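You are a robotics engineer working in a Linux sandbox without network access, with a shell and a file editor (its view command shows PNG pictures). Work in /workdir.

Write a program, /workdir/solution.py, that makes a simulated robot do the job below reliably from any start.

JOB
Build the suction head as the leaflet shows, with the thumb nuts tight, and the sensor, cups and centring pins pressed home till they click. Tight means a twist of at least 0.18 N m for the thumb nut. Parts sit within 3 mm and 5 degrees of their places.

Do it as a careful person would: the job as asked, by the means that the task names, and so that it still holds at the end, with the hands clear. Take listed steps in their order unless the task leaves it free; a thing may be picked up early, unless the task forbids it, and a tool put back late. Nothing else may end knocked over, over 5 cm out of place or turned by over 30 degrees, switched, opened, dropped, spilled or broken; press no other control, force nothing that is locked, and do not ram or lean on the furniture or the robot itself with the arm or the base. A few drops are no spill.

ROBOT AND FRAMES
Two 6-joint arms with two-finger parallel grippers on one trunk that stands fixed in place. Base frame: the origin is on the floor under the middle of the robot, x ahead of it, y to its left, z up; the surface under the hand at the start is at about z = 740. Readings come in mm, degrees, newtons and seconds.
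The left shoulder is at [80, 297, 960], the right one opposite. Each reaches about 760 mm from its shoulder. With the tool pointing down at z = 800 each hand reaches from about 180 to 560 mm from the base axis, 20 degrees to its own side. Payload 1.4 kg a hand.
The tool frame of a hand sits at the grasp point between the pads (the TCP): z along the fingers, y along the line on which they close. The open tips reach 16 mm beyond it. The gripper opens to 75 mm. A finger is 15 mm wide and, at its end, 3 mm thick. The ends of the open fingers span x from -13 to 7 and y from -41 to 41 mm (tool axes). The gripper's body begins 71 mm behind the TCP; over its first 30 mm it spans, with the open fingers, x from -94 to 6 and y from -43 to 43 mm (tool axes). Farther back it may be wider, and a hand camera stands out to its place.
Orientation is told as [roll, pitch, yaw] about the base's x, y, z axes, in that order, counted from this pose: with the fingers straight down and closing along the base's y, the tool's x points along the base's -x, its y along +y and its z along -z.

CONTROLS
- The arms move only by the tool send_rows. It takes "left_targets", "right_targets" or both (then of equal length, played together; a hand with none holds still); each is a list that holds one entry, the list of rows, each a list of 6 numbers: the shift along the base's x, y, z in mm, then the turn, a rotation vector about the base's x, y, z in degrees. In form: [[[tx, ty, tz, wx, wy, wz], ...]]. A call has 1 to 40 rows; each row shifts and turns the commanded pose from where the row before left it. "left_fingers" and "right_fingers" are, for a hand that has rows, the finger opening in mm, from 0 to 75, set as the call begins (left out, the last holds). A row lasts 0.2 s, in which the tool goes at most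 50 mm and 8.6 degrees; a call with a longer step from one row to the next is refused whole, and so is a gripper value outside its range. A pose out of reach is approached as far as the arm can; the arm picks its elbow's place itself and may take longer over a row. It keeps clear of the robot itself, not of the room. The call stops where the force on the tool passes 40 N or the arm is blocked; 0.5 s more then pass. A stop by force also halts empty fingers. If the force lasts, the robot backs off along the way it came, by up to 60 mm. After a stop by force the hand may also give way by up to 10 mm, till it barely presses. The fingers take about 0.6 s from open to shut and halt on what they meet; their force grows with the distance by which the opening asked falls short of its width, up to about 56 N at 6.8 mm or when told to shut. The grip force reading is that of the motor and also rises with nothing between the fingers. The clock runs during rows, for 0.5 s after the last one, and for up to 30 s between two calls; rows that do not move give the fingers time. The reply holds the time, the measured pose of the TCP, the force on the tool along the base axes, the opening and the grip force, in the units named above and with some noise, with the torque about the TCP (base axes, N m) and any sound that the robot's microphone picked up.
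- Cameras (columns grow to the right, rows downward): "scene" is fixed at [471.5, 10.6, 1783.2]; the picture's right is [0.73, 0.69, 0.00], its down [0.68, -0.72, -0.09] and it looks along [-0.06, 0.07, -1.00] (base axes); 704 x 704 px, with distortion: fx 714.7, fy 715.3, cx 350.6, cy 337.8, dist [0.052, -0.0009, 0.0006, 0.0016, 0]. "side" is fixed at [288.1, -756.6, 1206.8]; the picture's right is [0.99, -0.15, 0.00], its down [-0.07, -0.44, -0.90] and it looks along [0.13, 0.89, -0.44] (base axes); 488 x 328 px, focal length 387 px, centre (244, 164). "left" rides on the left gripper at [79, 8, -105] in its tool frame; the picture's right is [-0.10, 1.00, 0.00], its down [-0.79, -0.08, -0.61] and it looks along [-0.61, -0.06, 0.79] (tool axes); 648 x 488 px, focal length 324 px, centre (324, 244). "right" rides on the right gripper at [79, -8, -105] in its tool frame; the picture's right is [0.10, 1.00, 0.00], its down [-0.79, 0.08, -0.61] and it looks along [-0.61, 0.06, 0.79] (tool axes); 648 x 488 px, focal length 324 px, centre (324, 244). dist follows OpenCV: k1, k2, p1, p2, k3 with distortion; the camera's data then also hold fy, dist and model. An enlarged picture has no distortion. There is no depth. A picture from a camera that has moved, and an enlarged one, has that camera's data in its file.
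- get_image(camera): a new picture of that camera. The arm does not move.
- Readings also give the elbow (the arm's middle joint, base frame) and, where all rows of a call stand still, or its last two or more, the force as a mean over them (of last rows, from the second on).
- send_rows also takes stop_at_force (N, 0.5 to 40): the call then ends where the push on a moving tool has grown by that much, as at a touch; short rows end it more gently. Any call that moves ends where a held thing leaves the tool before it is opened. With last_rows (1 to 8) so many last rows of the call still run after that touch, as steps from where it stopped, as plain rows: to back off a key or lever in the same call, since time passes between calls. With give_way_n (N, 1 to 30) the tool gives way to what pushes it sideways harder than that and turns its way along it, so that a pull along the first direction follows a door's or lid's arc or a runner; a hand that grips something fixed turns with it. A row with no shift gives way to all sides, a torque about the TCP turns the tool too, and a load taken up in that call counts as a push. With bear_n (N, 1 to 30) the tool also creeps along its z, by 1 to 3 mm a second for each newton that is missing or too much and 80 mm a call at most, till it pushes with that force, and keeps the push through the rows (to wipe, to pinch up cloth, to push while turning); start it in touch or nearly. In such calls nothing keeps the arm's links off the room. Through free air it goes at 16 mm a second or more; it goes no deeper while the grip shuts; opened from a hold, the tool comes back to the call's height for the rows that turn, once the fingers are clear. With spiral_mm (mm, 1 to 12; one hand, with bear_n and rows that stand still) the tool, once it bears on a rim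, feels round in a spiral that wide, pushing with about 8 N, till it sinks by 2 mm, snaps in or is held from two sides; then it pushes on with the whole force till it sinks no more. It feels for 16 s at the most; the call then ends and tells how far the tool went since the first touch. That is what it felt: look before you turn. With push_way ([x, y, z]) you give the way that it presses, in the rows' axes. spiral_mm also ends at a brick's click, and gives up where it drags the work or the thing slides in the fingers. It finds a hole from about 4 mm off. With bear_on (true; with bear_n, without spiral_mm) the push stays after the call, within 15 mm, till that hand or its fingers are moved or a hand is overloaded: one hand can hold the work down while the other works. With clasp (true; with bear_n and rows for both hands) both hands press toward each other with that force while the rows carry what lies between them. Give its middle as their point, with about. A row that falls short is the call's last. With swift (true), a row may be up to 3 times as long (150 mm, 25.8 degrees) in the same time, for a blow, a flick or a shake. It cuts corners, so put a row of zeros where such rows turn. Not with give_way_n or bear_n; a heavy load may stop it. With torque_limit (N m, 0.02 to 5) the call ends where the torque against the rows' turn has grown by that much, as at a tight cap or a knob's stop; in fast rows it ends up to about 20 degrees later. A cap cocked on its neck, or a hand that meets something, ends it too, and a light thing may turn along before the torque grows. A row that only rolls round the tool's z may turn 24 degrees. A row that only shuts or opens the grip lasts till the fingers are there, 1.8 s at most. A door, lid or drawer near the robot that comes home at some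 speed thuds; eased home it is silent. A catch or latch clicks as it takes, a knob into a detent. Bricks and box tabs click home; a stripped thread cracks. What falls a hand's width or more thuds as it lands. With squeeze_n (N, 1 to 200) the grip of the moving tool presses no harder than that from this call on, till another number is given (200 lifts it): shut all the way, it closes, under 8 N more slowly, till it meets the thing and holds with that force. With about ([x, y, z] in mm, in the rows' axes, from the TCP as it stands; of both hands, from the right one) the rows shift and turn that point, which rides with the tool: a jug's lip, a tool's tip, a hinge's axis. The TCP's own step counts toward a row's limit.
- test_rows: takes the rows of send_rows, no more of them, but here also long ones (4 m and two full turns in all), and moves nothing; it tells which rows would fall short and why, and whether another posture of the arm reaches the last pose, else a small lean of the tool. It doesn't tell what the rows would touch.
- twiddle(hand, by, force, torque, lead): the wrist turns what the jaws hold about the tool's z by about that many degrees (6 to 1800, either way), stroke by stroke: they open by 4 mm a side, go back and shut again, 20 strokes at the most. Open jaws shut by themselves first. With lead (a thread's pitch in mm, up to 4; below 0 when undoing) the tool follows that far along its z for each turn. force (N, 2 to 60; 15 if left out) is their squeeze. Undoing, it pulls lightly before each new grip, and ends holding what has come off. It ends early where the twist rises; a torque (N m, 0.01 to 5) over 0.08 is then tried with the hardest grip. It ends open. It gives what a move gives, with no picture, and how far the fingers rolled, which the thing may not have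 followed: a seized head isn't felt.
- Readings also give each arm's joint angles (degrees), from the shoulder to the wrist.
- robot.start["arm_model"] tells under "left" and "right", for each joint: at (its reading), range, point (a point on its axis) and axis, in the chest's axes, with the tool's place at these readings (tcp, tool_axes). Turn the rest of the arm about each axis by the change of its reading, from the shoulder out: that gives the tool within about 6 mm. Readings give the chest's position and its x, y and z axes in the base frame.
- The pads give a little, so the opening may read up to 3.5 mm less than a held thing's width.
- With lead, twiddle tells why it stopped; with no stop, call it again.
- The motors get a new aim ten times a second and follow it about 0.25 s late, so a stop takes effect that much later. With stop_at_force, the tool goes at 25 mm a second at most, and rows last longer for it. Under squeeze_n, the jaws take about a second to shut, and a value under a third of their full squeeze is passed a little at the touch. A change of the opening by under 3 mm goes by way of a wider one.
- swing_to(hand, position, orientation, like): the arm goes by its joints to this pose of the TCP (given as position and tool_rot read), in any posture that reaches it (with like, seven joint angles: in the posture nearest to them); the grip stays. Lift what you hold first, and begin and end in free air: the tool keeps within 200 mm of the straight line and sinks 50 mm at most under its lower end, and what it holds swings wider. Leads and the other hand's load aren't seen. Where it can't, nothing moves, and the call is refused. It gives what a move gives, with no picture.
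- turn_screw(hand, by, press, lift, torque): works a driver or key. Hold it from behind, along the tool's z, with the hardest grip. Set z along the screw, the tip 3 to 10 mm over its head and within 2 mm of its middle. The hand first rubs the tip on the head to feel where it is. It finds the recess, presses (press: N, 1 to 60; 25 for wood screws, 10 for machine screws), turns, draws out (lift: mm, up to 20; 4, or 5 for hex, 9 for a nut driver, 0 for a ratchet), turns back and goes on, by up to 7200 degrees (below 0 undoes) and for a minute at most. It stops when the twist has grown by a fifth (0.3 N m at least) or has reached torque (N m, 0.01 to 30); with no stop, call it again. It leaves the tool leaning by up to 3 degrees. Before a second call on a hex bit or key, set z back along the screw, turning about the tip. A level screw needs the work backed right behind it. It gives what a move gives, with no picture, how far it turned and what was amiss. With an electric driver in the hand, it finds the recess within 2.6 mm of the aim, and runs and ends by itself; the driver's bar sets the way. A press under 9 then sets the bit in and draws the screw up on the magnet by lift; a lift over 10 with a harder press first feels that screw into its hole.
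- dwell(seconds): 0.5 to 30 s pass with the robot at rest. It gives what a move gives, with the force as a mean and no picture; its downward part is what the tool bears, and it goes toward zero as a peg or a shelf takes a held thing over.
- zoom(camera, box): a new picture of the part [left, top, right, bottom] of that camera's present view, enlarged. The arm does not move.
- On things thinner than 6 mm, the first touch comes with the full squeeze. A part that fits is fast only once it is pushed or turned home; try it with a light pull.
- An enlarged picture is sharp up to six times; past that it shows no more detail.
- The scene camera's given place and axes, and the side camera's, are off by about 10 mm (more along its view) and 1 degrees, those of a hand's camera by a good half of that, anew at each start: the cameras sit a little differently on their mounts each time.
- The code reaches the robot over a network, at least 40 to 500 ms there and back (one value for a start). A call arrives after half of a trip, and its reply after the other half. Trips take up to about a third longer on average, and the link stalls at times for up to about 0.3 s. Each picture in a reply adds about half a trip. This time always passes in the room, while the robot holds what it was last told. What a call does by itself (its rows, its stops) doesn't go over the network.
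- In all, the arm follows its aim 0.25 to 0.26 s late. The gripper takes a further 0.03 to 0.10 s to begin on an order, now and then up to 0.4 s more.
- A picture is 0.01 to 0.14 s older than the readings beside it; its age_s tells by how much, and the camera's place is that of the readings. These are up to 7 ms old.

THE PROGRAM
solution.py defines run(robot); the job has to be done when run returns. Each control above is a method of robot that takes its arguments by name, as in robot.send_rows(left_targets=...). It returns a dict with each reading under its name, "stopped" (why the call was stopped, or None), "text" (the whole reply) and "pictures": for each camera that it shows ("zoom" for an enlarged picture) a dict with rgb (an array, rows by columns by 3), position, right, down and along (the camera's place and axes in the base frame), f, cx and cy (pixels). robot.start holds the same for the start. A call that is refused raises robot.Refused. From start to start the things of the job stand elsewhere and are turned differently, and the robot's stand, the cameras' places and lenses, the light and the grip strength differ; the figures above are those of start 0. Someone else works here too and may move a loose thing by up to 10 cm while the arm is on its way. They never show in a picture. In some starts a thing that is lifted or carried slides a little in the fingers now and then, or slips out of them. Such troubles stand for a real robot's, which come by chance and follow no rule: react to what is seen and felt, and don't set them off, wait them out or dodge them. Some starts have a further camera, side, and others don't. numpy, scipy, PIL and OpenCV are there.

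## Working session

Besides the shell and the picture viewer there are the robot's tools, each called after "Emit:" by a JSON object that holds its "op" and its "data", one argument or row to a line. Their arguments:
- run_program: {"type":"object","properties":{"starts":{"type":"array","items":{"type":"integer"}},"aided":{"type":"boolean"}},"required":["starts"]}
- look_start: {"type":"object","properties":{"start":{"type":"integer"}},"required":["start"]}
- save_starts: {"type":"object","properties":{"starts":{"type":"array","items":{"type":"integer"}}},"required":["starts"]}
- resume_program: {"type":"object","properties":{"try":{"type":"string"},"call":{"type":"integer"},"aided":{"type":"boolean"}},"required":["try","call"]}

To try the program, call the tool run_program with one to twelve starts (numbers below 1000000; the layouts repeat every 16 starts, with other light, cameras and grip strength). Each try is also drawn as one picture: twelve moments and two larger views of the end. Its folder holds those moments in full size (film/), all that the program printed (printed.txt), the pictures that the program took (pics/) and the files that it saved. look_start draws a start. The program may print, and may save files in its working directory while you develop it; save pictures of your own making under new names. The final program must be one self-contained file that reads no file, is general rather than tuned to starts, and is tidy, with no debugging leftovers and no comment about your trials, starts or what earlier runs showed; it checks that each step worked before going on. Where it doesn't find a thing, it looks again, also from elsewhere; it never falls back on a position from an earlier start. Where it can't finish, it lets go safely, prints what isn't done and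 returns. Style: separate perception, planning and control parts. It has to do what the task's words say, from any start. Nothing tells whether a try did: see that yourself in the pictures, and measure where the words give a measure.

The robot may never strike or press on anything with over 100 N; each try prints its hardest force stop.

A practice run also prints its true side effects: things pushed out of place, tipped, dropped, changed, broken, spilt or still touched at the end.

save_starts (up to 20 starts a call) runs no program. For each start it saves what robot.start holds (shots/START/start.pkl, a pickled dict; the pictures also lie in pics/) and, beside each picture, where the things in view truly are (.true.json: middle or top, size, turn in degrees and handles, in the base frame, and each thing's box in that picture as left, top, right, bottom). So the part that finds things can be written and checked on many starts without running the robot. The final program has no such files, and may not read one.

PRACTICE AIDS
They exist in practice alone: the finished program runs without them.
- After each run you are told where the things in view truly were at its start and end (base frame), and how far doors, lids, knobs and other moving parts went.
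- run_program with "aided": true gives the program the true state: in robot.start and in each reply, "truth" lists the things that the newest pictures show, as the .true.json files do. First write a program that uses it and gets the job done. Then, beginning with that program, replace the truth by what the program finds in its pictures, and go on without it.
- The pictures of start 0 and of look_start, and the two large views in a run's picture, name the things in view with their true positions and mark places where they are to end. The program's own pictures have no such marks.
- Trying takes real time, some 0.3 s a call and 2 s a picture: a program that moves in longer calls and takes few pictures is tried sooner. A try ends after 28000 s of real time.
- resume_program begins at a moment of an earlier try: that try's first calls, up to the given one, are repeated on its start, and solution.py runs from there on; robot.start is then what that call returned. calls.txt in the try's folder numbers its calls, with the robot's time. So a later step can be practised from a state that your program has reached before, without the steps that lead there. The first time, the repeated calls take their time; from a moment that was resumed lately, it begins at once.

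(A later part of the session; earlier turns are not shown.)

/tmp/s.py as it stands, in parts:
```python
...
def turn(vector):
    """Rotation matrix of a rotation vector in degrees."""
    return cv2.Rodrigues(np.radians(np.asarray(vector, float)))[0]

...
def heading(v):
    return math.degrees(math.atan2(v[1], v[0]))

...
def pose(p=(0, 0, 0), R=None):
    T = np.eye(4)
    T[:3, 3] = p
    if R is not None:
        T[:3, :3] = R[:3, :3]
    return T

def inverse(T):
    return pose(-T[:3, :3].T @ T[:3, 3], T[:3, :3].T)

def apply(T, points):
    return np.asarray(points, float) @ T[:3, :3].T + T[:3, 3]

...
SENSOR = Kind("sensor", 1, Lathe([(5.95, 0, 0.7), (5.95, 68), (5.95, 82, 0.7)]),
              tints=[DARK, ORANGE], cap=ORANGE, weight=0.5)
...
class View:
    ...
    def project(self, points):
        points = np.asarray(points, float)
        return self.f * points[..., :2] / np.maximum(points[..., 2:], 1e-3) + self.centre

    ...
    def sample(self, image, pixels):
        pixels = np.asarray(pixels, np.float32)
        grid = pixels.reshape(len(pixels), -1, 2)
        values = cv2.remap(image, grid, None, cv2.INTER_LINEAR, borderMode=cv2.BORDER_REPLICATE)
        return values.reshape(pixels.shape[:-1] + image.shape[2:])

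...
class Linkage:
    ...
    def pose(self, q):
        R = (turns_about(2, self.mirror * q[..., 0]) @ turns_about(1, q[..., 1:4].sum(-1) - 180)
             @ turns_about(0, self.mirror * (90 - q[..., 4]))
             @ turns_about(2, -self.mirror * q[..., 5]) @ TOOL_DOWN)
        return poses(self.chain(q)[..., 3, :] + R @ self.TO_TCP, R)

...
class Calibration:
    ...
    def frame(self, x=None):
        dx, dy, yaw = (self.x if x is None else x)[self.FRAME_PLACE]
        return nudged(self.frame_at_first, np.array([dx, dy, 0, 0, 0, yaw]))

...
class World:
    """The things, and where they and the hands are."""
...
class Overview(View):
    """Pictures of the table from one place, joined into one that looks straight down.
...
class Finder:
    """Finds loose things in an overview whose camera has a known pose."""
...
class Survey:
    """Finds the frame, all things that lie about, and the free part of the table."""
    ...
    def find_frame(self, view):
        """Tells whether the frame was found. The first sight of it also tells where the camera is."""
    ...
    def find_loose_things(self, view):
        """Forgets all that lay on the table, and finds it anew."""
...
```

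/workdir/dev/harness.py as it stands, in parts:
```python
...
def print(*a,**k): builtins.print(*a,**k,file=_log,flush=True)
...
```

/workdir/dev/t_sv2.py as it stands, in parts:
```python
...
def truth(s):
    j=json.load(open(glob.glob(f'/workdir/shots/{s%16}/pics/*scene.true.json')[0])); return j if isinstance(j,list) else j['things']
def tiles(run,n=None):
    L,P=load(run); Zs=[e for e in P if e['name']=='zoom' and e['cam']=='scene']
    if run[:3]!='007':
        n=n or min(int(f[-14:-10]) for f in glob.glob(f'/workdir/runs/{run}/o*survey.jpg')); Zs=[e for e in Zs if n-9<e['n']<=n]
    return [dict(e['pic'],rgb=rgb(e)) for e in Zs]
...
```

View /workdir/runs/021_start103/o0012survey.jpg

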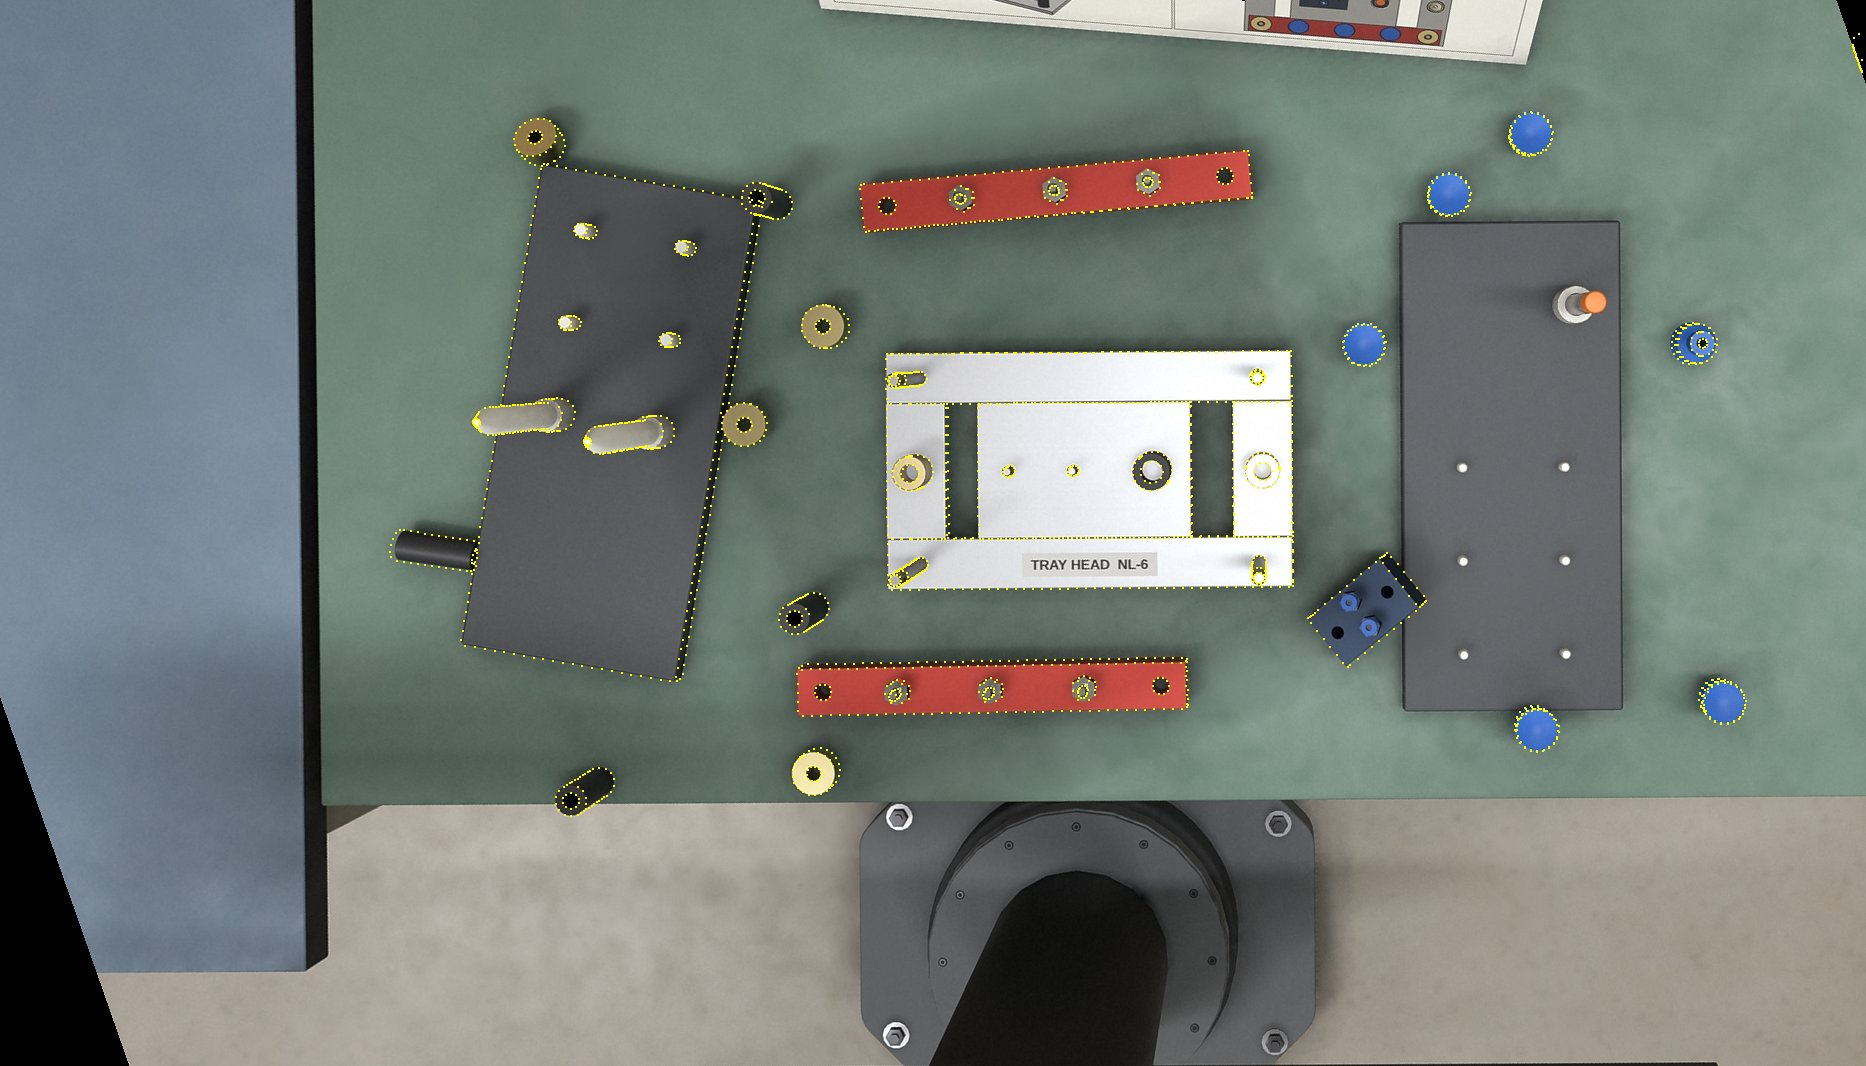

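```bash
cd /workdir/dev && cat > t_tray.py <<'E'
from t_sv2 import *
o=Finder._judge
def r(s,kind,T,tint,bonus=0):
    b=o(s,kind,T,tint,bonus)
    if kind.deck and b[0]>0.4 or kind is SENSOR and b[0]>0.7: print('  ',kind.name,round(b[0],2),round(b[1],2),b[2][:3,3],round(heading(b[2][:3,0])))
    return b
if len(sys.argv)==2: Finder._judge=r
for a in sys.argv[1:]:
    W=World(None); S=Survey(W); v=Overview(tiles(a)); S.find_frame(v); s=int(a.split('start')[1])
    tr=truth(s); F=[x for x in tr if x['name']=='suction head frame'][0]; A=inverse(S.camera)@W.calibration.frame()@inverse(pose(F['centre'][:2]+[740],turn(F['yaw']*Z)))
    c=np.array([x for x in tr if x['name']=='tray sensor'][0]['centre'][:2]+[752.])
    pts=c+[(-95+dx,35+dy,0) for dx in(-120,-80,-30,30,70) for dy in (-50,0,50)]
    t=v.sample(v.traits,v.project(apply(A,pts))/2); print(a,'tray traits',np.percentile(t,[15,85],axis=0).round(2).T.tolist())
    if len(sys.argv)==2: S.find_loose_things(v)
E
python3 t_tray.py 021_start103; python3 t_tray.py $(ls ../runs | grep -E '^02[01]') | cut -c1-140 | sed -E 's/([0-9]\.[0-9]{2})[0-9]+/\1/g'
```

```text
021_start103 tray traits [[-0.03, -0.03], [-0.01, -0.01], [116.01, 121.73]]
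   sensor tray 0.67 0.67 [536.2 211.7 737.3] 170
   sensor tray 0.58 0.58 [537.3 210.9 739.3] -10
   pin tray 0.78 0.78 [536.7 211.3 738.4] 170
   pin tray 1.06 1.06 [536.9 211.  739. ] -10
   sensor 0.85 0.62 [425.5  88.  740.1] 0
   sensor 0.77 0.57 [432.4  85.2 821.9] 121
   sensor 1.13 0.65 [ 763.7 -535.6  742.7] -151
   sensor 1.1 0.63 [ 762.7 -535.9  742.8] -144
   sensor 1.09 0.61 [ 765.7 -535.1  742.3] -159
020_start80 tray traits [[-0.02, -0.01], [-0.0, 0.01], [84.85, 93.24]]
020_start81 tray traits [[-0.02, -0.01], [-0.01, 0.01], [55.82, 86.26]]
020_start82 tray traits [[-0.02, -0.0], [0.0, 0.02], [67.63, 90.42]]
020_start83 tray traits [[-0.03, -0.02], [-0.01, 0.01], [89.41, 93.73]]
020_start84 tray traits [[-0.11, -0.01], [-0.01, 0.01], [84.49, 93.22]]
020_start85 tray traits [[-0.02, -0.01], [-0.01, 0.01], [62.36, 85.35]]
020_start86 tray traits [[-0.03, -0.02], [-0.0, 0.0], [77.61, 105.44]]
020_start87 tray traits [[-0.04, -0.03], [-0.04, -0.03], [103.96, 115.67]]
020_start88 tray traits [[-0.02, -0.01], [0.0, 0.01], [87.49, 97.65]]
020_start89 tray traits [[-0.02, -0.01], [0.0, 0.02], [85.01, 90.55]]
021_start100 tray traits [[-0.1, -0.01], [-0.01, 0.01], [84.73, 93.76]]
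021_start102 tray traits [[-0.02, -0.01], [0.02, 0.03], [75.86, 85.5]]
021_start103 tray traits [[-0.03, -0.03], [-0.01, -0.01], [116.01, 121.73]]
021_start104 tray traits [[-0.02, -0.01], [0.01, 0.02], [78.58, 86.58]]
021_start106 tray traits [[-0.02, -0.0], [-0.0, 0.01], [74.47, 81.84]]
021_start107 tray traits [[-0.02, -0.01], [-0.01, 0.01], [78.74, 90.36]]
021_start108 tray traits [[-0.02, -0.01], [0.0, 0.02], [86.16, 98.53]]
021_start109 tray traits [[-0.03, -0.02], [-0.0, 0.01], [85.96, 95.77]]
021_start110 tray traits [[-0.01, -0.0], [-0.01, 0.0], [78.23, 93.91]]
021_start111 tray traits [[-0.02, -0.01], [-0.01, 0.0], [78.47, 95.21]]
021_start96 tray traits [[-0.02, -0.01], [-0.01, 0.01], [74.7, 102.3]]
021_start98 tray traits [[-0.01, 0.0], [0.0, 0.02], [88.15, 98.68]]
```

```bash
cd /workdir && ls && wc -l src/* && ls runs | tail -15
```

```text
b.sh
dev
lg.sh
mont.py
pics
runs
shots
solution.py
src
start0
v
    16 src/a_head.py
   298 src/b_geom.py
   144 src/c_shapes.py
   245 src/d_fit.py
   180 src/f_arm.py
   184 src/g_world.py
   198 src/h_eyes.py
   251 src/i_survey.py
   286 src/k_plan.py
   239 src/l_route.py
   230 src/m_control.py
   197 src/n_skills.py
   121 src/o_nuts.py
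   380 src/p_job.py
  2969 total
020_start87
020_start88
020_start89
021_start100
021_start102
021_start103
021_start104
021_start106
021_start107
021_start108
021_start109
021_start110
021_start111
021_start96
021_start98
```

```bash
cd /workdir && cat src/o_nuts.py
```

```text
# ======================================================================================
# Control: the thumb nuts
# ======================================================================================

PITCH = 1.25


def swivel(arm, axis, degrees, rise, press=0.0, pace=44.0, **options):
    """Turns the tool clockwise about an upright axis while it rises so far. Tells whether the rows ran."""
    step = np.r_[rise * Z, -degrees * Z]
    tools = np.array([nudged(arm.tool, share * step, axis) for share in np.linspace(0, 1, int(abs(degrees) / 3) + 2)])
    return arm.follow(arm.joints(pose(-press * Z) @ tools[1:]), pace, **options)


class Threading(Fitting):
    """Starts a held nut on its stud."""

    def takes(self):
        """Turns the nut on the tip of the stud, and tries it with a light pull."""
        arm, axis = self.arm, self.home()[:3, 3]
        arm.move(self.joints_at(self.seat.depth - 6), 5, free=False)
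        print('  pushed', (self.misses() - self.seat.depth * Z).round(2).tolist(), arm.sounds)  # DEV
        degrees = arm.planner.room_to_turn(arm.hand, axis, self.part)
        swivel(arm, axis, degrees, 0, 3.0, 30, free=False)
        print('  turned', degrees, (self.misses() - self.seat.depth * Z).round(2).tolist(), arm.sounds)  # DEV
        if self.holds():
            return True
        arm.rise(4, 8)
        swivel(arm, axis, -degrees, 0)
        return False

    def push_home(self):
        """The rest of the way is not pushed but turned."""


class Screwing:
    """Runs a nut that has caught on its stud down, stroke by stroke, and tightens it.

    The strokes are made with a light squeeze, so that the pads slip before the frame turns.
    """

    SQUEEZE, OPENING = 15, 39.0
    STALL, TWIST = 0.25, 0.75

    def __init__(self, arm, seat, first, degrees):
        self.arm, self.world, self.seat, self.nut, self.degrees = arm, arm.world, seat, seat.part, degrees
        self.grip = shifted(first, -self.axis())

    def axis(self):
        return self.world.pose(self.nut)[:3, 3]

    def height(self):
        return self.nut.local[2, 3] - self.seat.local[2, 3]

    def look(self):
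        self.world.calibration.frame_disturbed(1.0, 0.5)
        height = inspect(self.arm, self.seat)
        if height is None:
            raise Astray("the thumb nut does not show on its stud")
        self.nut.local = shifted(self.seat.local, max(height, 0) * Z)

    def take_hold(self, squeeze):
        """Shuts the fingers on the nut. Gives the point of its axis between them, in the tool frame."""
        if not 21 < self.arm.grip(squeeze) < 28:
            raise Astray("the fingers did not get the thumb nut")
        return apply(inverse(self.arm.tool), self.axis() + 13 * Z) * (1, 0, 1)

    def let_go(self):
        self.arm.ease()
        self.arm.release(self.OPENING)

    def turned(self):
        """How far the tool is from the beginning of a stroke, clockwise."""
        return wrap(heading(self.grip[:3, 1]) - heading(self.arm.tool[:3, 1]) - 90) + 90

    def swing_back(self):
        first, turned = shifted(self.grip, self.axis()), self.turned()
        self.arm.follow(self.arm.joints(np.array([nudged(first, np.r_[0, 0, 0, -degrees * Z], self.axis())
                                                  for degrees in np.linspace(turned, 0, int(abs(turned) / 3) + 2)])))

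    def stroke(self, press):
        """Turns the nut once, and comes back. Gives how far it went, and whether it stalled."""
        centre, begun = self.take_hold(self.SQUEEZE), self.turned()
        ran = swivel(self.arm, apply(self.arm.tool, centre), self.degrees, -PITCH * self.degrees / 360, press,
                     free=False, torque_limit=self.STALL)
        degrees, stalled = self.turned() - begun, not ran or np.abs(self.arm.aim - self.arm.q)[4:].max() > 1.4
        print(' stroke', round(degrees), ran, ((self.arm.aim - self.arm.q) * 10).round(), round(self.height(), 2), self.arm.sounds, self.arm.body.readings['time_s'])  # DEV
        self.let_go()
        self.nut.local = shifted(self.nut.local, -min(PITCH * degrees / 360, self.height()) * Z)
        self.swing_back()
        return degrees, stalled

    def tighten(self):
        """Leans on the nut with a twist well over what is asked. Tells whether it bore that twice."""
        centre, borne = self.take_hold(FULL_SQUEEZE), 0
        for _ in range(6):
            before = self.turned()
            self.arm.set_aim(self.arm.bearing(centre, 0 * Z, -self.TWIST * Z))
            borne = borne + 1 if self.turned() - before < 2.0 else 0
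            print(' tighten', round(self.turned() - before, 2), ((self.arm.aim - self.arm.q) * 10).round(), self.arm.body.readings[self.arm.hand + '_ft_torque'], self.arm.sounds)  # DEV
            if borne == 2:
                break
        self.let_go()
        return borne == 2

    def run(self):
        """Turns the nut till it is tight. It watches whether the nut comes down as it should."""
        self.arm.move(self.arm.joints(shifted(self.grip, self.axis())), 12)
        seen, since, idle = self.height(), 0, 0
        while idle < 5:
            degrees, stalled = self.stroke(1.5 if idle or self.height() > 6.5 else 0)
            since += degrees
            if stalled or since > 500 or self.height() < 0.1:
                self.look()
                if self.height() < (3.2 if stalled else 0.3):
                    if self.tighten():
                        return
                    self.swing_back()
                idle = 0 if seen - self.height() > 0.5 else idle + 1
                seen, since = min(seen, self.height()), 0
        raise Trouble("the thumb nut does not go down")
```

```bash
cd /workdir && cat src/n_skills.py
```

```text
# ======================================================================================
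# Control: setting a held part on its seat
# ======================================================================================

class Astray(Trouble):
    """Something is not where it was seen."""


class Fitting:
    """The work of one arm at one seat, with the part in its fingers."""

    HOVER, GAP = 14.0, 5.0
    SLIP = spread_of([2.0, 0.5, 2.0], [2, 6, 2])
    CREEP = spread_of([0.15, 0.1, 0.15], 0.3)

    def __init__(self, arm, seat, part):
        self.arm, self.world, self.seat, self.part = arm, arm.world, seat, part

    def home(self):
        """The pose that the part is to have."""
        return alike(self.part.kind, self.world.pose(self.seat.base) @ self.seat.local, self.world.pose(self.part))

    def joints_at(self, height):
        """The joints with which the part is so high over its seat."""
        return self.arm.joints(shifted(self.home(), height * Z) @ inverse(self.part.local))

    def tip(self):
        """The middle of the points at which the part meets its mate, in the tool frame."""
        return apply(self.part.local, self.seat.points.mean(0))

    def misses(self):
        """How far each of those points is from its place."""
        return apply(self.world.pose(self.part), self.seat.points) - apply(self.home(), self.seat.points)

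    def aside(self):
        return np.linalg.norm(self.misses()[:, :2], axis=1).max()

    def height(self):
        return self.misses()[:, 2].max()

    def look(self, slack):
        """Finds the mate and the held part in one picture."""
        eye, world, base = self.arm.eye, self.world, self.seat.base
        eye.look(apply(self.arm.tool, self.tip()) + 6 * Z, 32 + np.ptp(self.seat.points) / 2)
        if not eye.learn_from_frame():
            raise Astray("the frame is not where it was")
        if base is not world.frame and not eye.sight(base, spread_of([0.4, 0.4, 0.1], 0.1)):
            raise Astray("the %s is not where it was" % base.kind.name)
        pivots = [nudged(self.part.local, np.r_[0, 0, 0, degrees * Y], 6 * Z) for degrees in range(-48, 49, 8)]
        seen = eye.sight(self.part, slack) or eye.sight(self.part, 9 * self.SLIP, pivots)
        overlay(eye, [self.part, world.frame, base], 'seat')  # DEV
        if not seen:
            raise Trouble("the %s does not show in the fingers" % self.part.kind.name)
        print('  misses', self.misses().round(2).tolist(), 'tilt', round(angle(self.world.pose(self.part)[:3, 2], self.home()[:3, 2]), 1))  # DEV

    def approach(self, tool):
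        """Brings the part over its seat. Tells whether it still sits in the fingers as it did."""
        self.arm.travel(self.arm.joints(shifted(tool, (self.seat.depth + self.HOVER) * Z)))
        before = max(self.part.local @ self.part.kind.turns(360), key=lambda T: self.arm.tool[2] @ T[:, 2])
        self.part.local = before
        self.look(self.SLIP)
        slip = step_between(before, self.part.local, 6 * Z)
        return np.linalg.norm(slip[:3]) < 6 and angle(before[:3, 2], self.part.local[:3, 2]) < 7

    def aim_at_mouth(self, offset):
        """Aims the part at the mouth of its mate from just above, and dips it in."""
        arm, mouth = self.arm, self.seat.depth
        clear = self.misses()[:, 2].min() - mouth
        if not self.GAP - 2 < clear < self.GAP + 4:
            arm.dip(self.tip(), clear - self.GAP - 0.5)
        goals = apply(self.home(), self.seat.points) + (mouth - 0.3) * Z + offset * (1, 1, 0)
        off = arm.trim(apply(self.part.local, self.seat.points), goals, unit(arm.levers(self.tip())[:3, 1]), 0.55, 6)
        arm.dip(self.tip(), self.height() - mouth + 2.5)
        print('  dipped', round(off, 2), (self.misses() - mouth * Z).round(2).tolist())  # DEV

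    def on_mate(self):
        """Looks whether the part is past the mouth of its mate, though it may have slid in the fingers."""
        self.world.calibration.frame_disturbed(0.4, 0.2)
        self.look(self.SLIP / 4)
        return self.clicked() or self.height() < self.seat.depth - 3.5 and self.aside() < 3.5

    def takes(self):
        """Pushes the part on from the mouth. Tells whether it goes."""
        mouth = self.seat.depth
        self.arm.move(self.joints_at(mouth - 7), 5, free=False)
        print('  pushed', (self.misses() - mouth * Z).round(2).tolist())  # DEV
        if self.height() > mouth - 4:
            self.wiggle(1.5, 1.0)
            print('  wiggled', (self.misses() - mouth * Z).round(2).tolist())  # DEV
        elif len(self.seat.points) == 1 and self.aside() < 3:
            return True
        if self.on_mate():
            return True
        if abs(self.height() - mouth) < 3.5 and self.aside() < 4:
            highest = self.seat.points[self.misses()[:, 2].argmax()]
            self.world.touches(self.part, highest, self.home()[2, 3] + mouth - 0.3)
        return False

    def enter(self):
        """Gets the part's underside past the mouth of its mate. If it misses, it aims a little aside."""
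        arm, hover = self.arm, self.seat.depth + self.GAP + 2
        toward = unit((arm.eye.camera()[:3, 3] - self.home()[:3, 3]) * (1, 1, 0)) * (1 + 0.6 * self.seat.failures)
        for offset in (0 * Z, 0 * Z, toward, -toward, 0.7 * np.cross(toward, Z), 0.7 * np.cross(Z, toward)):
            arm.move(self.joints_at(hover), 8)
            self.look(self.CREEP)
            self.aim_at_mouth(offset)
            if self.takes():
                return
            arm.ease()
            arm.rise(max(hover - self.misses()[:, 2].min(), 2), 8)
        arm.planner.avoid(arm.hand, arm.tool)
        self.seat.failures = (self.seat.failures + 1) % 3
        raise Trouble("the %s does not go onto its seat" % self.part.kind.name)

    def wiggle(self, force, sideways):
        """Bears on the part while pushing it to and fro in several directions."""
        arm, twist = self.arm, 0.1 * sideways * np.ptp(self.seat.points) / 200
        pushes = [(side * sideways * turn(yaw * Z) @ X - force * Z, side * sense * twist * Z)
                  for yaw, sense in ((0, 1), (90, -1), (45, -1), (135, 1)) for side in (1, 1, -1, -1)]
        arm.set_aim(*[arm.bearing(self.tip(), *push) for push in pushes], arm.bearing(self.tip(), -force * Z))

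    def slide_home(self):
        """Lowers the part along its mate as far as it goes easily, in short steps while it may catch."""
        catches = 0
        while self.height() > 1.0 and catches < (1 if self.seat.snap else 5) and not self.clicked():
            before = self.height()
            goal = max(before - (8 if before > self.seat.depth - 22 or catches else 45), -2.5)
            self.arm.move(self.joints_at(goal), 12, free=False)
            print('  slid', self.misses().round(1).tolist(), self.arm.sounds)  # DEV
            if self.height() > max(1.0, before - 0.45 * (before - goal)):
                catches += 1
                if not self.seat.snap:
                    self.wiggle(0.6 + 0.4 * catches, 1.0 + 0.3 * catches)
                    print('  wiggled', self.misses().round(1).tolist())  # DEV
                    if catches in (2, 4) and not self.on_mate() and self.height() > 1.0:
                        self.arm.ease()
                        self.arm.rise(self.seat.depth + self.GAP - self.misses()[:, 2].min(), 10)
                        raise Trouble("the %s sits askew" % self.part.kind.name)

    def clicked(self):
        """Whether the part was heard to snap in, and not to pop out again."""
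        return self.seat.snap and max(map(self.arm.sounds.rfind, ("snap", "click"))) > self.arm.sounds.rfind("pop")

    def press(self):
        """Presses the part down till it clicks."""
        for force in (6, 11, 17, 24):
            if not self.clicked() and self.aside() < 5:
                self.arm.set_aim(self.arm.bearing(self.tip(), -force * Z, q=self.joints_at(max(self.height() - 5, 0))))
                print('  pressed', force, self.misses().round(1).tolist(), self.arm.body.readings[self.arm.hand + '_wrist_force'], self.arm.sounds)  # DEV

    def holds(self):
        """Tries the part with a light pull."""
        low = self.height()
        self.arm.move(self.joints_at(low + 7), 5, free=False)
        print('  pulled', round(self.height() - low, 2), self.arm.sounds, self.arm.body.readings[self.arm.hand + '_wrist_force'])  # DEV
        return self.height() < low + 3.5

    def push_home(self):
        """Takes the part all the way down. One that should click and does not may be fast already."""
        self.seat.pushes += 1
        self.slide_home()
        if self.seat.snap:
            self.press()
            self.seat.fast = self.clicked() or self.height() < 2 and self.holds()
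            if not self.seat.fast:
                self.slide_home()
                self.press()
                self.seat.fast = self.clicked()

    def engaged(self):
        """Whether the part may be on its mate."""
        return self.clicked() or (self.height() < self.seat.depth + (-2.5 if self.arm.held_width else 30)
                                  and self.aside() < 8)

    def let_go(self, opening):
        """Leaves the part where it is."""
        self.arm.set_aim(self.arm.q)
        self.world.hand_over(self.part, "frame")
        self.seat.part = self.part
        self.world.calibration.frame_disturbed(1.0, 0.5)
        self.arm.release(opening)


def inspect(arm, seat):
    """Looks for the part on a seat from where the arm is. Gives how high it sits; None if it isn't there."""
    world, kind, part = arm.world, seat.kind, seat.part
    home = alike(kind, seat.base.local @ seat.local, part.local)
    height = float(np.clip(part.local[2, 3] - home[2, 3], 0, seat.depth))
    arm.eye.look(apply(world.pose(world.frame) @ home, kind.shape.middle) + height * Z, kind.shape.radius + 15)
    if not arm.eye.learn_from_frame([part]):
        raise Astray("the frame is not where it was")
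    part.local, part.doubt = shifted(home, height * Z), spread_of([0.5, 0.5, 1.5 + height / 2], [1.5, 1.5, 0.5])
    seen = arm.eye.sight(part, 0 * part.doubt, [shifted(home, up * Z) for up in np.arange(0, seat.depth, 4)])
    overlay(arm.eye, [part, world.frame], 'done')  # DEV
    heights = apply(part.local, kind.shape.middle + seat.points) - apply(home, kind.shape.middle + seat.points)
    print('  inspect', seen, heights.round(2).tolist(), 'tilt', round(angle(part.local[:3, 2], home[:3, 2]), 1))  # DEV
    return heights[:, 2].max() if seen else None
```

```bash
cd /workdir && cat src/p_job.py
```

```text
# ======================================================================================
# The job
# ======================================================================================

class Job:
    """Fills the seats one after the other, and takes stock anew after any trouble."""

    LOOK_HEIGHT, PATIENCE = 55.0, 30

    def __init__(self, robot):
        self.robot, self.world = robot, World(Body(robot))
        self.planner, self.survey = Planner(self.world), Survey(self.world)
        self.arms = {hand: Arm(self.planner, hand) for hand in HANDS}
        self.mishaps = (Trouble, robot.Refused, ArithmeticError, LookupError, ValueError, cv2.error)
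        self.calibrated, self.frame_stale, self.things_stale = set(), True, True
        self.steps, self.audited = [], True
        self.route, self.legs_in_hand = None, 0

    def open_seats(self):
        """The seats that are not done, of the earliest step that has any."""
        return next(filter(None, ([seat for seat in seats if not seat.done] for seats in self.steps)), [])

    def holder(self):
        """The arm that holds a part, if any."""
        return next((arm for arm in self.arms.values() if self.world.load(arm.hand)), None)

    # ---- Getting ready ----

    def park(self, arm):
        """Takes an arm out of the way; a loaded one stays over the table."""
        q = ASIDE if self.world.load(arm.hand) else PARKED
        if np.abs(arm.q - q).max() > 4:
            if self.world.ground is None:
                arm.follow(np.linspace(arm.q, q, 40)[1:])
            else:
                arm.travel(q)

    def use(self, hand):
        """Gives an arm, with the other one out of its way."""
        self.park(self.arms[other_hand(hand)])
        return self.arms[hand]

    def take_stock(self):
        """Surveys the table with the arms out of the way. A loaded arm hides too much for more than the frame."""
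        for arm in self.arms.values():
            self.park(arm)
        view = self.survey.overview()
        if not self.survey.find_frame(view):
            raise Astray("the frame does not show")
        self.frame_stale = False
        if not self.holder():
            self.survey.find_loose_things(view)
            self.things_stale = False
        survey_overlay(self, view)  # DEV
        return view

    def calibrate(self, arm):
        """Looks at the frame from three sides."""
        seen = 0
        for askew, height in ((0, 190), (-55, 175), (55, 175), (25, 230), (-25, 230)):
            tool = self.planner.viewpoint(arm.hand, self.world.pose(self.world.frame)[:3, 3], height,
                                          askew * arm.links.mirror)
            if tool is not None and seen < 3:
                arm.travel(arm.joints(tool), WIDE_OPEN)
                arm.eye.look()
                if not seen:
                    arm.eye.learn_mount()
                seen += arm.eye.learn_from_frame()
                overlay(arm.eye, [self.world.frame], 'cal')  # DEV
        if seen < 2:
            raise Astray("the %s camera does not find the frame" % arm.hand)
        self.calibrated.add(arm.hand)

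    def get_ready(self):
        if self.frame_stale or self.things_stale and not self.holder():
            self.take_stock()
        for hand in HANDS:
            if hand not in self.calibrated:
                self.calibrate(self.use(hand))

    def search(self, kinds):
        """Looks over the table with the hand cameras till one more part of these kinds turns up."""
        known = len(self.world.things)
        for hand, (x, y) in itertools.product(HANDS, ((280, 380), (480, 340), (480, 90), (280, 110))):
            arm = self.use(hand)
            tool = self.planner.viewpoint(hand, np.array([x, -arm.links.mirror * y, TABLE]), 170)
            if tool is not None:
                arm.travel(arm.joints(tool), WIDE_OPEN)
                self.survey.find_from_hand(arm.eye, kinds)
                if len(self.world.things) > known:
                    return

    # ---- Picking up and putting down ----

    def fetch(self, seats):
        """Takes up a part for one of these seats."""
        kinds = [seat.kind for seat in seats]
        self.route, leg = next_route(self.planner, seats)
        if self.route is None and any(len(self.world.loose(kind)) < kinds.count(kind) for kind in kinds):
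            self.search(set(kinds))
            self.route, leg = next_route(self.planner, seats)
        if self.route is None:
            raise Astray("no %s can be taken" % kinds[0].name)
        print('ROUTE', self.route.part.kind.name, self.route.part.local[:3, 3], self.route.seat.local[:3, 3], leg.hand, round(leg.cost, 1), self.world.body.readings['time_s'])  # DEV
        self.take(leg)

    def take(self, leg):
        """Looks at a loose part from near by, picks it up and lifts it."""
        part, seat = self.route.part, self.route.seat
        for _ in range(4):
            arm, planned = self.use(leg.hand), leg
            arm.travel(self.planner.above(arm.hand, arm.joints(leg.tool), self.LOOK_HEIGHT), leg.opening)
            arm.eye.look(apply(part.local, part.kind.shape.middle), part.kind.shape.radius + 16)
            found = arm.eye.find(part)
            overlay(arm.eye, [part], 'find')  # DEV
            if not found:
                self.planner.avoid(arm.hand, leg.tool)
                self.world.missed(part)
                raise Astray("the %s is not where it was" % part.kind.name)
            leg = Route(self.planner, part, seat).first_leg((leg.hand, leg.tool))
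            if not leg.hand:
                raise Trouble("there is no way to take the %s" % part.kind.name)
            change = step_between(planned.tool, leg.tool)
            print('  take', leg.hand, round(leg.cost, 1), change, 'slant', leg.slant, 'open', leg.opening)  # DEV
            if leg.hand == planned.hand and np.linalg.norm(change[3:]) < 35 and np.linalg.norm(change[:3]) < 30:
                break
        else:
            raise Astray("the %s does not show clearly" % part.kind.name)
        if np.linalg.norm(change) > 8:
            arm.move(self.planner.above(arm.hand, arm.joints(leg.tool), self.LOOK_HEIGHT), 30, opening=leg.opening)
        self.close_on(arm, part, leg)
        self.legs_in_hand = 0
        arm.rise(30, 12 if part.kind in HOLDERS else 20)
        if leg.action == "snatch":
            self.lay_down(arm)

    def close_on(self, arm, part, leg):
        """Brings the open fingers round a part and shuts them."""
        arm.move(arm.joints(leg.tool), 15, opening=leg.opening)
        if abs(arm.tool[2, 3] - leg.tool[2, 3]) > 2:
            arm.dip(9 * Z, arm.tool[2, 3] - leg.tool[2, 3])
        arm.trim(9 * Z[None], apply(leg.tool, [9 * Z]), leg.tool[:3, 2], 2.2, 1)
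        reached = inverse(arm.tool)
        width = arm.grip()
        print('  grip', width, step_between(leg.tool, inverse(reached)), step_between(inverse(reached), arm.tool))  # DEV
        if not (8 if leg.action == "snatch" else leg.width - 4) < width < leg.width + 3:
            self.planner.avoid(arm.hand, leg.tool)
            arm.release(max(leg.opening, width + 6))
            if width < 3:
                self.world.missed(part)
            raise Astray("the fingers did not get the %s" % part.kind.name)
        meant = reached @ leg.tool @ slanted(-leg.slant)
        between = apply(meant, 9 * Z)
        squared = np.r_[-between[1] * Y, turn_vector(turn_between(meant[:3, 1], Y))]
        part.local, part.carrier = nudged(reached @ self.world.pose(part), squared, between), arm.hand
        part.doubt = spread_of([1.0, 0.4, 1.0], [1, 3, 1]) * (1 + abs(leg.slant) / 6)
        arm.held_width = width

    def set_down(self, arm, leg):
        part = self.world.load(arm.hand)
        arm.travel(self.planner.above(arm.hand, arm.joints(leg.tool), 25))
        arm.move(arm.joints(shifted(leg.tool, -2.5 * Z)), 8, free=False)
        arm.set_aim(arm.q)
        self.world.hand_over(part, "table")
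        arm.release(leg.opening)
        arm.rise(40)

    def lay_down(self, arm):
        """Gets rid of a part that the hand can't go on with."""
        leg = lay_down_leg(self.planner, arm.hand, arm.held_width + 1.5)
        if not leg.action:
            raise Trouble("there is no room to put the part down")
        self.things_stale = True
        self.set_down(arm, leg)

    def hand_over(self, giver, leg):
        """Holds the part out, and takes it with the other hand."""
        part, then = self.route.part, leg.then
        taker, take = self.arms[then.hand], inverse(part.local) @ then.tool
        giver.travel(giver.joints(leg.tool))
        taker.travel(taker.joints(self.world.pose(part) @ take @ pose(-70 * Z)), then.opening)
        away = taker.q
        try:
            for back in (70, 35):
                taker.move(taker.joints(self.world.pose(part) @ take @ pose(-back * Z)))
                taker.eye.look(apply(self.world.pose(part), part.kind.shape.middle), part.kind.shape.radius + 20)
                seen = taker.eye.sight(part, spread_of(back / 15, 2))
                overlay(taker.eye, [part], 'hand')  # DEV
                if not seen:
                    raise Trouble("the %s does not show in the other hand" % part.kind.name)
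            then.tool = self.world.pose(part) @ take
            self.close_on(taker, part, then)
        except Trouble:
            self.planner.avoid(giver.hand, leg.tool)
            taker.move(away)
            raise
        giver.release(leg.opening)
        giver.move(giver.joints(giver.tool @ pose(-50 * Z)))
        self.park(giver)

    def carry_on(self, arm):
        """Does the next leg for the part in hand."""
        self.legs_in_hand += 1
        leg = Route(self.planner, self.route.part, self.route.seat).next_leg(arm.hand, arm.held_width + 1.5)
        print(' LEG', leg.action, round(leg.cost, 1), self.world.body.readings['time_s'])  # DEV
        if not leg.action or self.legs_in_hand > 5:
            self.lay_down(arm)
        else:
            {"seat": self.seat, "set down": self.set_down, "hand over": self.hand_over}[leg.action](arm, leg)

    # ---- Seating ----

    def seat(self, arm, leg):
        """Sets the held part on its seat, unless it has slid too far in the fingers."""
        part, seat = self.route.part, self.route.seat
        fitting = (Threading if part.kind is NUT else Fitting)(arm, seat, part)
        if fitting.approach(leg.tool):
            seat.fast, seat.pushes = False, 0
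            self.mount(fitting, leg.opening, [fitting.enter, fitting.push_home])

    def mount(self, fitting, opening, steps):
        """Does these steps, lets go and looks. A part that may be on its mate is let go even after trouble."""
        arm = fitting.arm
        arm.sounds = ""
        try:
            for step in steps:
                step()
        except self.mishaps:
            say('  trouble at the seat', repr(sys.exc_info()[1])[:90])  # DEV
            if not fitting.engaged():
                raise
        fitting.let_go(opening)
        heard = len(arm.sounds)
        arm.rise(35)
        fitting.seat.fast &= "pop" not in arm.sounds[heard:]
        self.check(arm, fitting.seat)

    def measure(self, arm, seat, near=True):
        """Gives how high the part on a seat sits. If it isn't there at all, the seat is free again."""
        height = inspect(arm, seat) if near else None
        for askew in (0, 45, -45)[near:]:
            top = apply(self.world.pose(seat.base) @ seat.local, seat.kind.height * Z)
            tool = self.planner.viewpoint(arm.hand, top, 70, askew) if height is None else None
            if tool is not None:
                arm.travel(arm.joints(tool), WIDE_OPEN)
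                height = inspect(arm, seat)
        if height is None:
            self.world.things.remove(seat.part)
            seat.part, seat.done = None, False
            raise Astray("the %s is not on its seat" % seat.kind.name)
        return height

    def check(self, arm, seat):
        """Sees whether the part on a seat is home."""
        height, self.audited = self.measure(arm, seat), False
        held = seat.fast or not seat.snap and seat.kind is not NUT
        seat.done = held and height < (3.5 if seat.fast else 1.8 if seat.pushes < 2 else 2.6)
        print('SEAT', seat.kind.name, round(height, 1), seat.done, arm.sounds, round(arm.body.readings['time_s']))  # DEV

    def audit(self):
        """Sees from above whether all that was mounted is still there, and from near by where it does not show."""
        view = self.take_stock()
        for seat in [seat for seats in self.steps for seat in seats if self.survey.doubts(view, seat.part)]:
            arm = self.use(HANDS[int(self.world.pose(seat.part)[1, 3] < 0)])
            say('  doubt', seat.kind.name, self.robot.n)  # DEV
            if self.measure(arm, seat, near=False) > 4:
                seat.done = seat.fast = False
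        self.audited = True

    def push_again(self, seat):
        """Takes hold of a part that may not be home yet, and pushes it there."""
        part, leg = seat.part, regrip_leg(self.planner, seat.part)
        if not leg.hand:
            raise Astray("the %s can't be reached on its seat" % part.kind.name)
        arm = self.use(leg.hand)
        arm.travel(self.planner.above(arm.hand, arm.joints(leg.tool), 35), leg.opening)
        self.check(arm, seat)
        if not seat.done:
            self.route, self.legs_in_hand = Route(self.planner, part, seat), 0
            self.close_on(arm, part, regrip_leg(self.planner, part, (leg.hand, leg.tool), [leg.hand]))
            seat.part, fitting = None, Fitting(arm, seat, part)
            self.mount(fitting, leg.opening, [fitting.on_mate, fitting.push_home])

    def screw_down(self, seat):
        """Runs down and tightens the nut on a seat, with the hand that can turn it best."""
        drop = max(seat.part.local[2, 3] - seat.local[2, 3], 0)
        plans = {hand: self.planner.stroke(hand, seat.part, drop) for hand in HANDS}
        hand = min(HANDS, key=lambda each: plans[each][0])
        cost, first, degrees = plans[hand]
        print('SCREW', hand, round(cost, 2), degrees, round(angle(first[:3, 2], -Z)))  # DEV
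        if not np.isfinite(cost):
            raise Astray("the thumb nut can't be reached on its stud")
        arm = self.use(hand)
        screwing = Screwing(arm, seat, first, degrees)
        arm.travel(self.planner.above(hand, arm.joints(first), 30), Screwing.OPENING)
        self.check(arm, seat)
        if not seat.done:
            screwing.run()
            seat.fast = True
            arm.rise(30)
            self.check(arm, seat)

    # ---- The whole ----

    def advance(self):
        """Does the next thing toward filling the open seats."""
        self.get_ready()
        seats = self.open_seats()
        begun = next((seat for seat in seats if seat.part), None)
        if self.holder():
            self.carry_on(self.use(self.holder().hand))
        elif begun:
            (self.screw_down if begun.kind is NUT else self.push_again)(begun)
        elif seats:
            self.fetch(seats)
        else:
            self.audit()

    def recover(self, trouble):
        """Frees the hands after trouble, and notes what has to be looked at anew."""
        if isinstance(trouble, (Astray, Blocked, Lost)):
            self.frame_stale = self.things_stale = True
        for arm in self.arms.values():
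            load = self.world.load(arm.hand)
            if load and not arm.held_width:
                self.world.things.remove(load)
            if arm.shut and not arm.held_width:
                arm.relax()
                arm.release(arm.opening + 14)
            if isinstance(trouble, Blocked) and np.abs(arm.q - PARKED).max() > 4:
                arm.rise(30)

    def complete_steps(self):
        """Works till all seats of the steps so far are done and were seen so. Tells whether that worked."""
        fruitless, most, trouble = 0, 0, None
        while fruitless < self.PATIENCE and (self.open_seats() or not self.audited):
            try:
                if trouble:
                    self.recover(trouble)
                checkpoint(self)  # DEV
                self.advance()
                trouble = None
            except self.mishaps as mishap:
                report(self, mishap)  # DEV
                trouble = mishap
            done = sum(seat.done for seats in self.steps for seat in seats)
            fruitless, most = (0, done) if done > most else (fruitless + 1, most)
        if trouble:
            print("Giving up:", trouble)
        return fruitless < self.PATIENCE

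    def withdraw(self):
        """Puts down what is still held, and takes both hands clear."""
        for _ in range(3):
            try:
                self.recover(None)
                if self.holder():
                    self.lay_down(self.use(self.holder().hand))
                for arm in self.arms.values():
                    self.park(arm)
                return
            except self.mishaps as mishap:
                print("While withdrawing:", mishap)

    def run(self):
        for arm in self.arms.values():
            arm.relax()
        for seats in leaflet_steps(self.world.frame):
            self.steps.append(seats)
            if not self.complete_steps():
                undone = ", ".join(seat.kind.name for seat in self.open_seats()) or "the last look"
                print("Not done: %s, and all later steps of the leaflet." % undone)
                break
        else:
            print("The suction head is built.")
        self.withdraw()


def run(robot):
    Job(robot).run()
```

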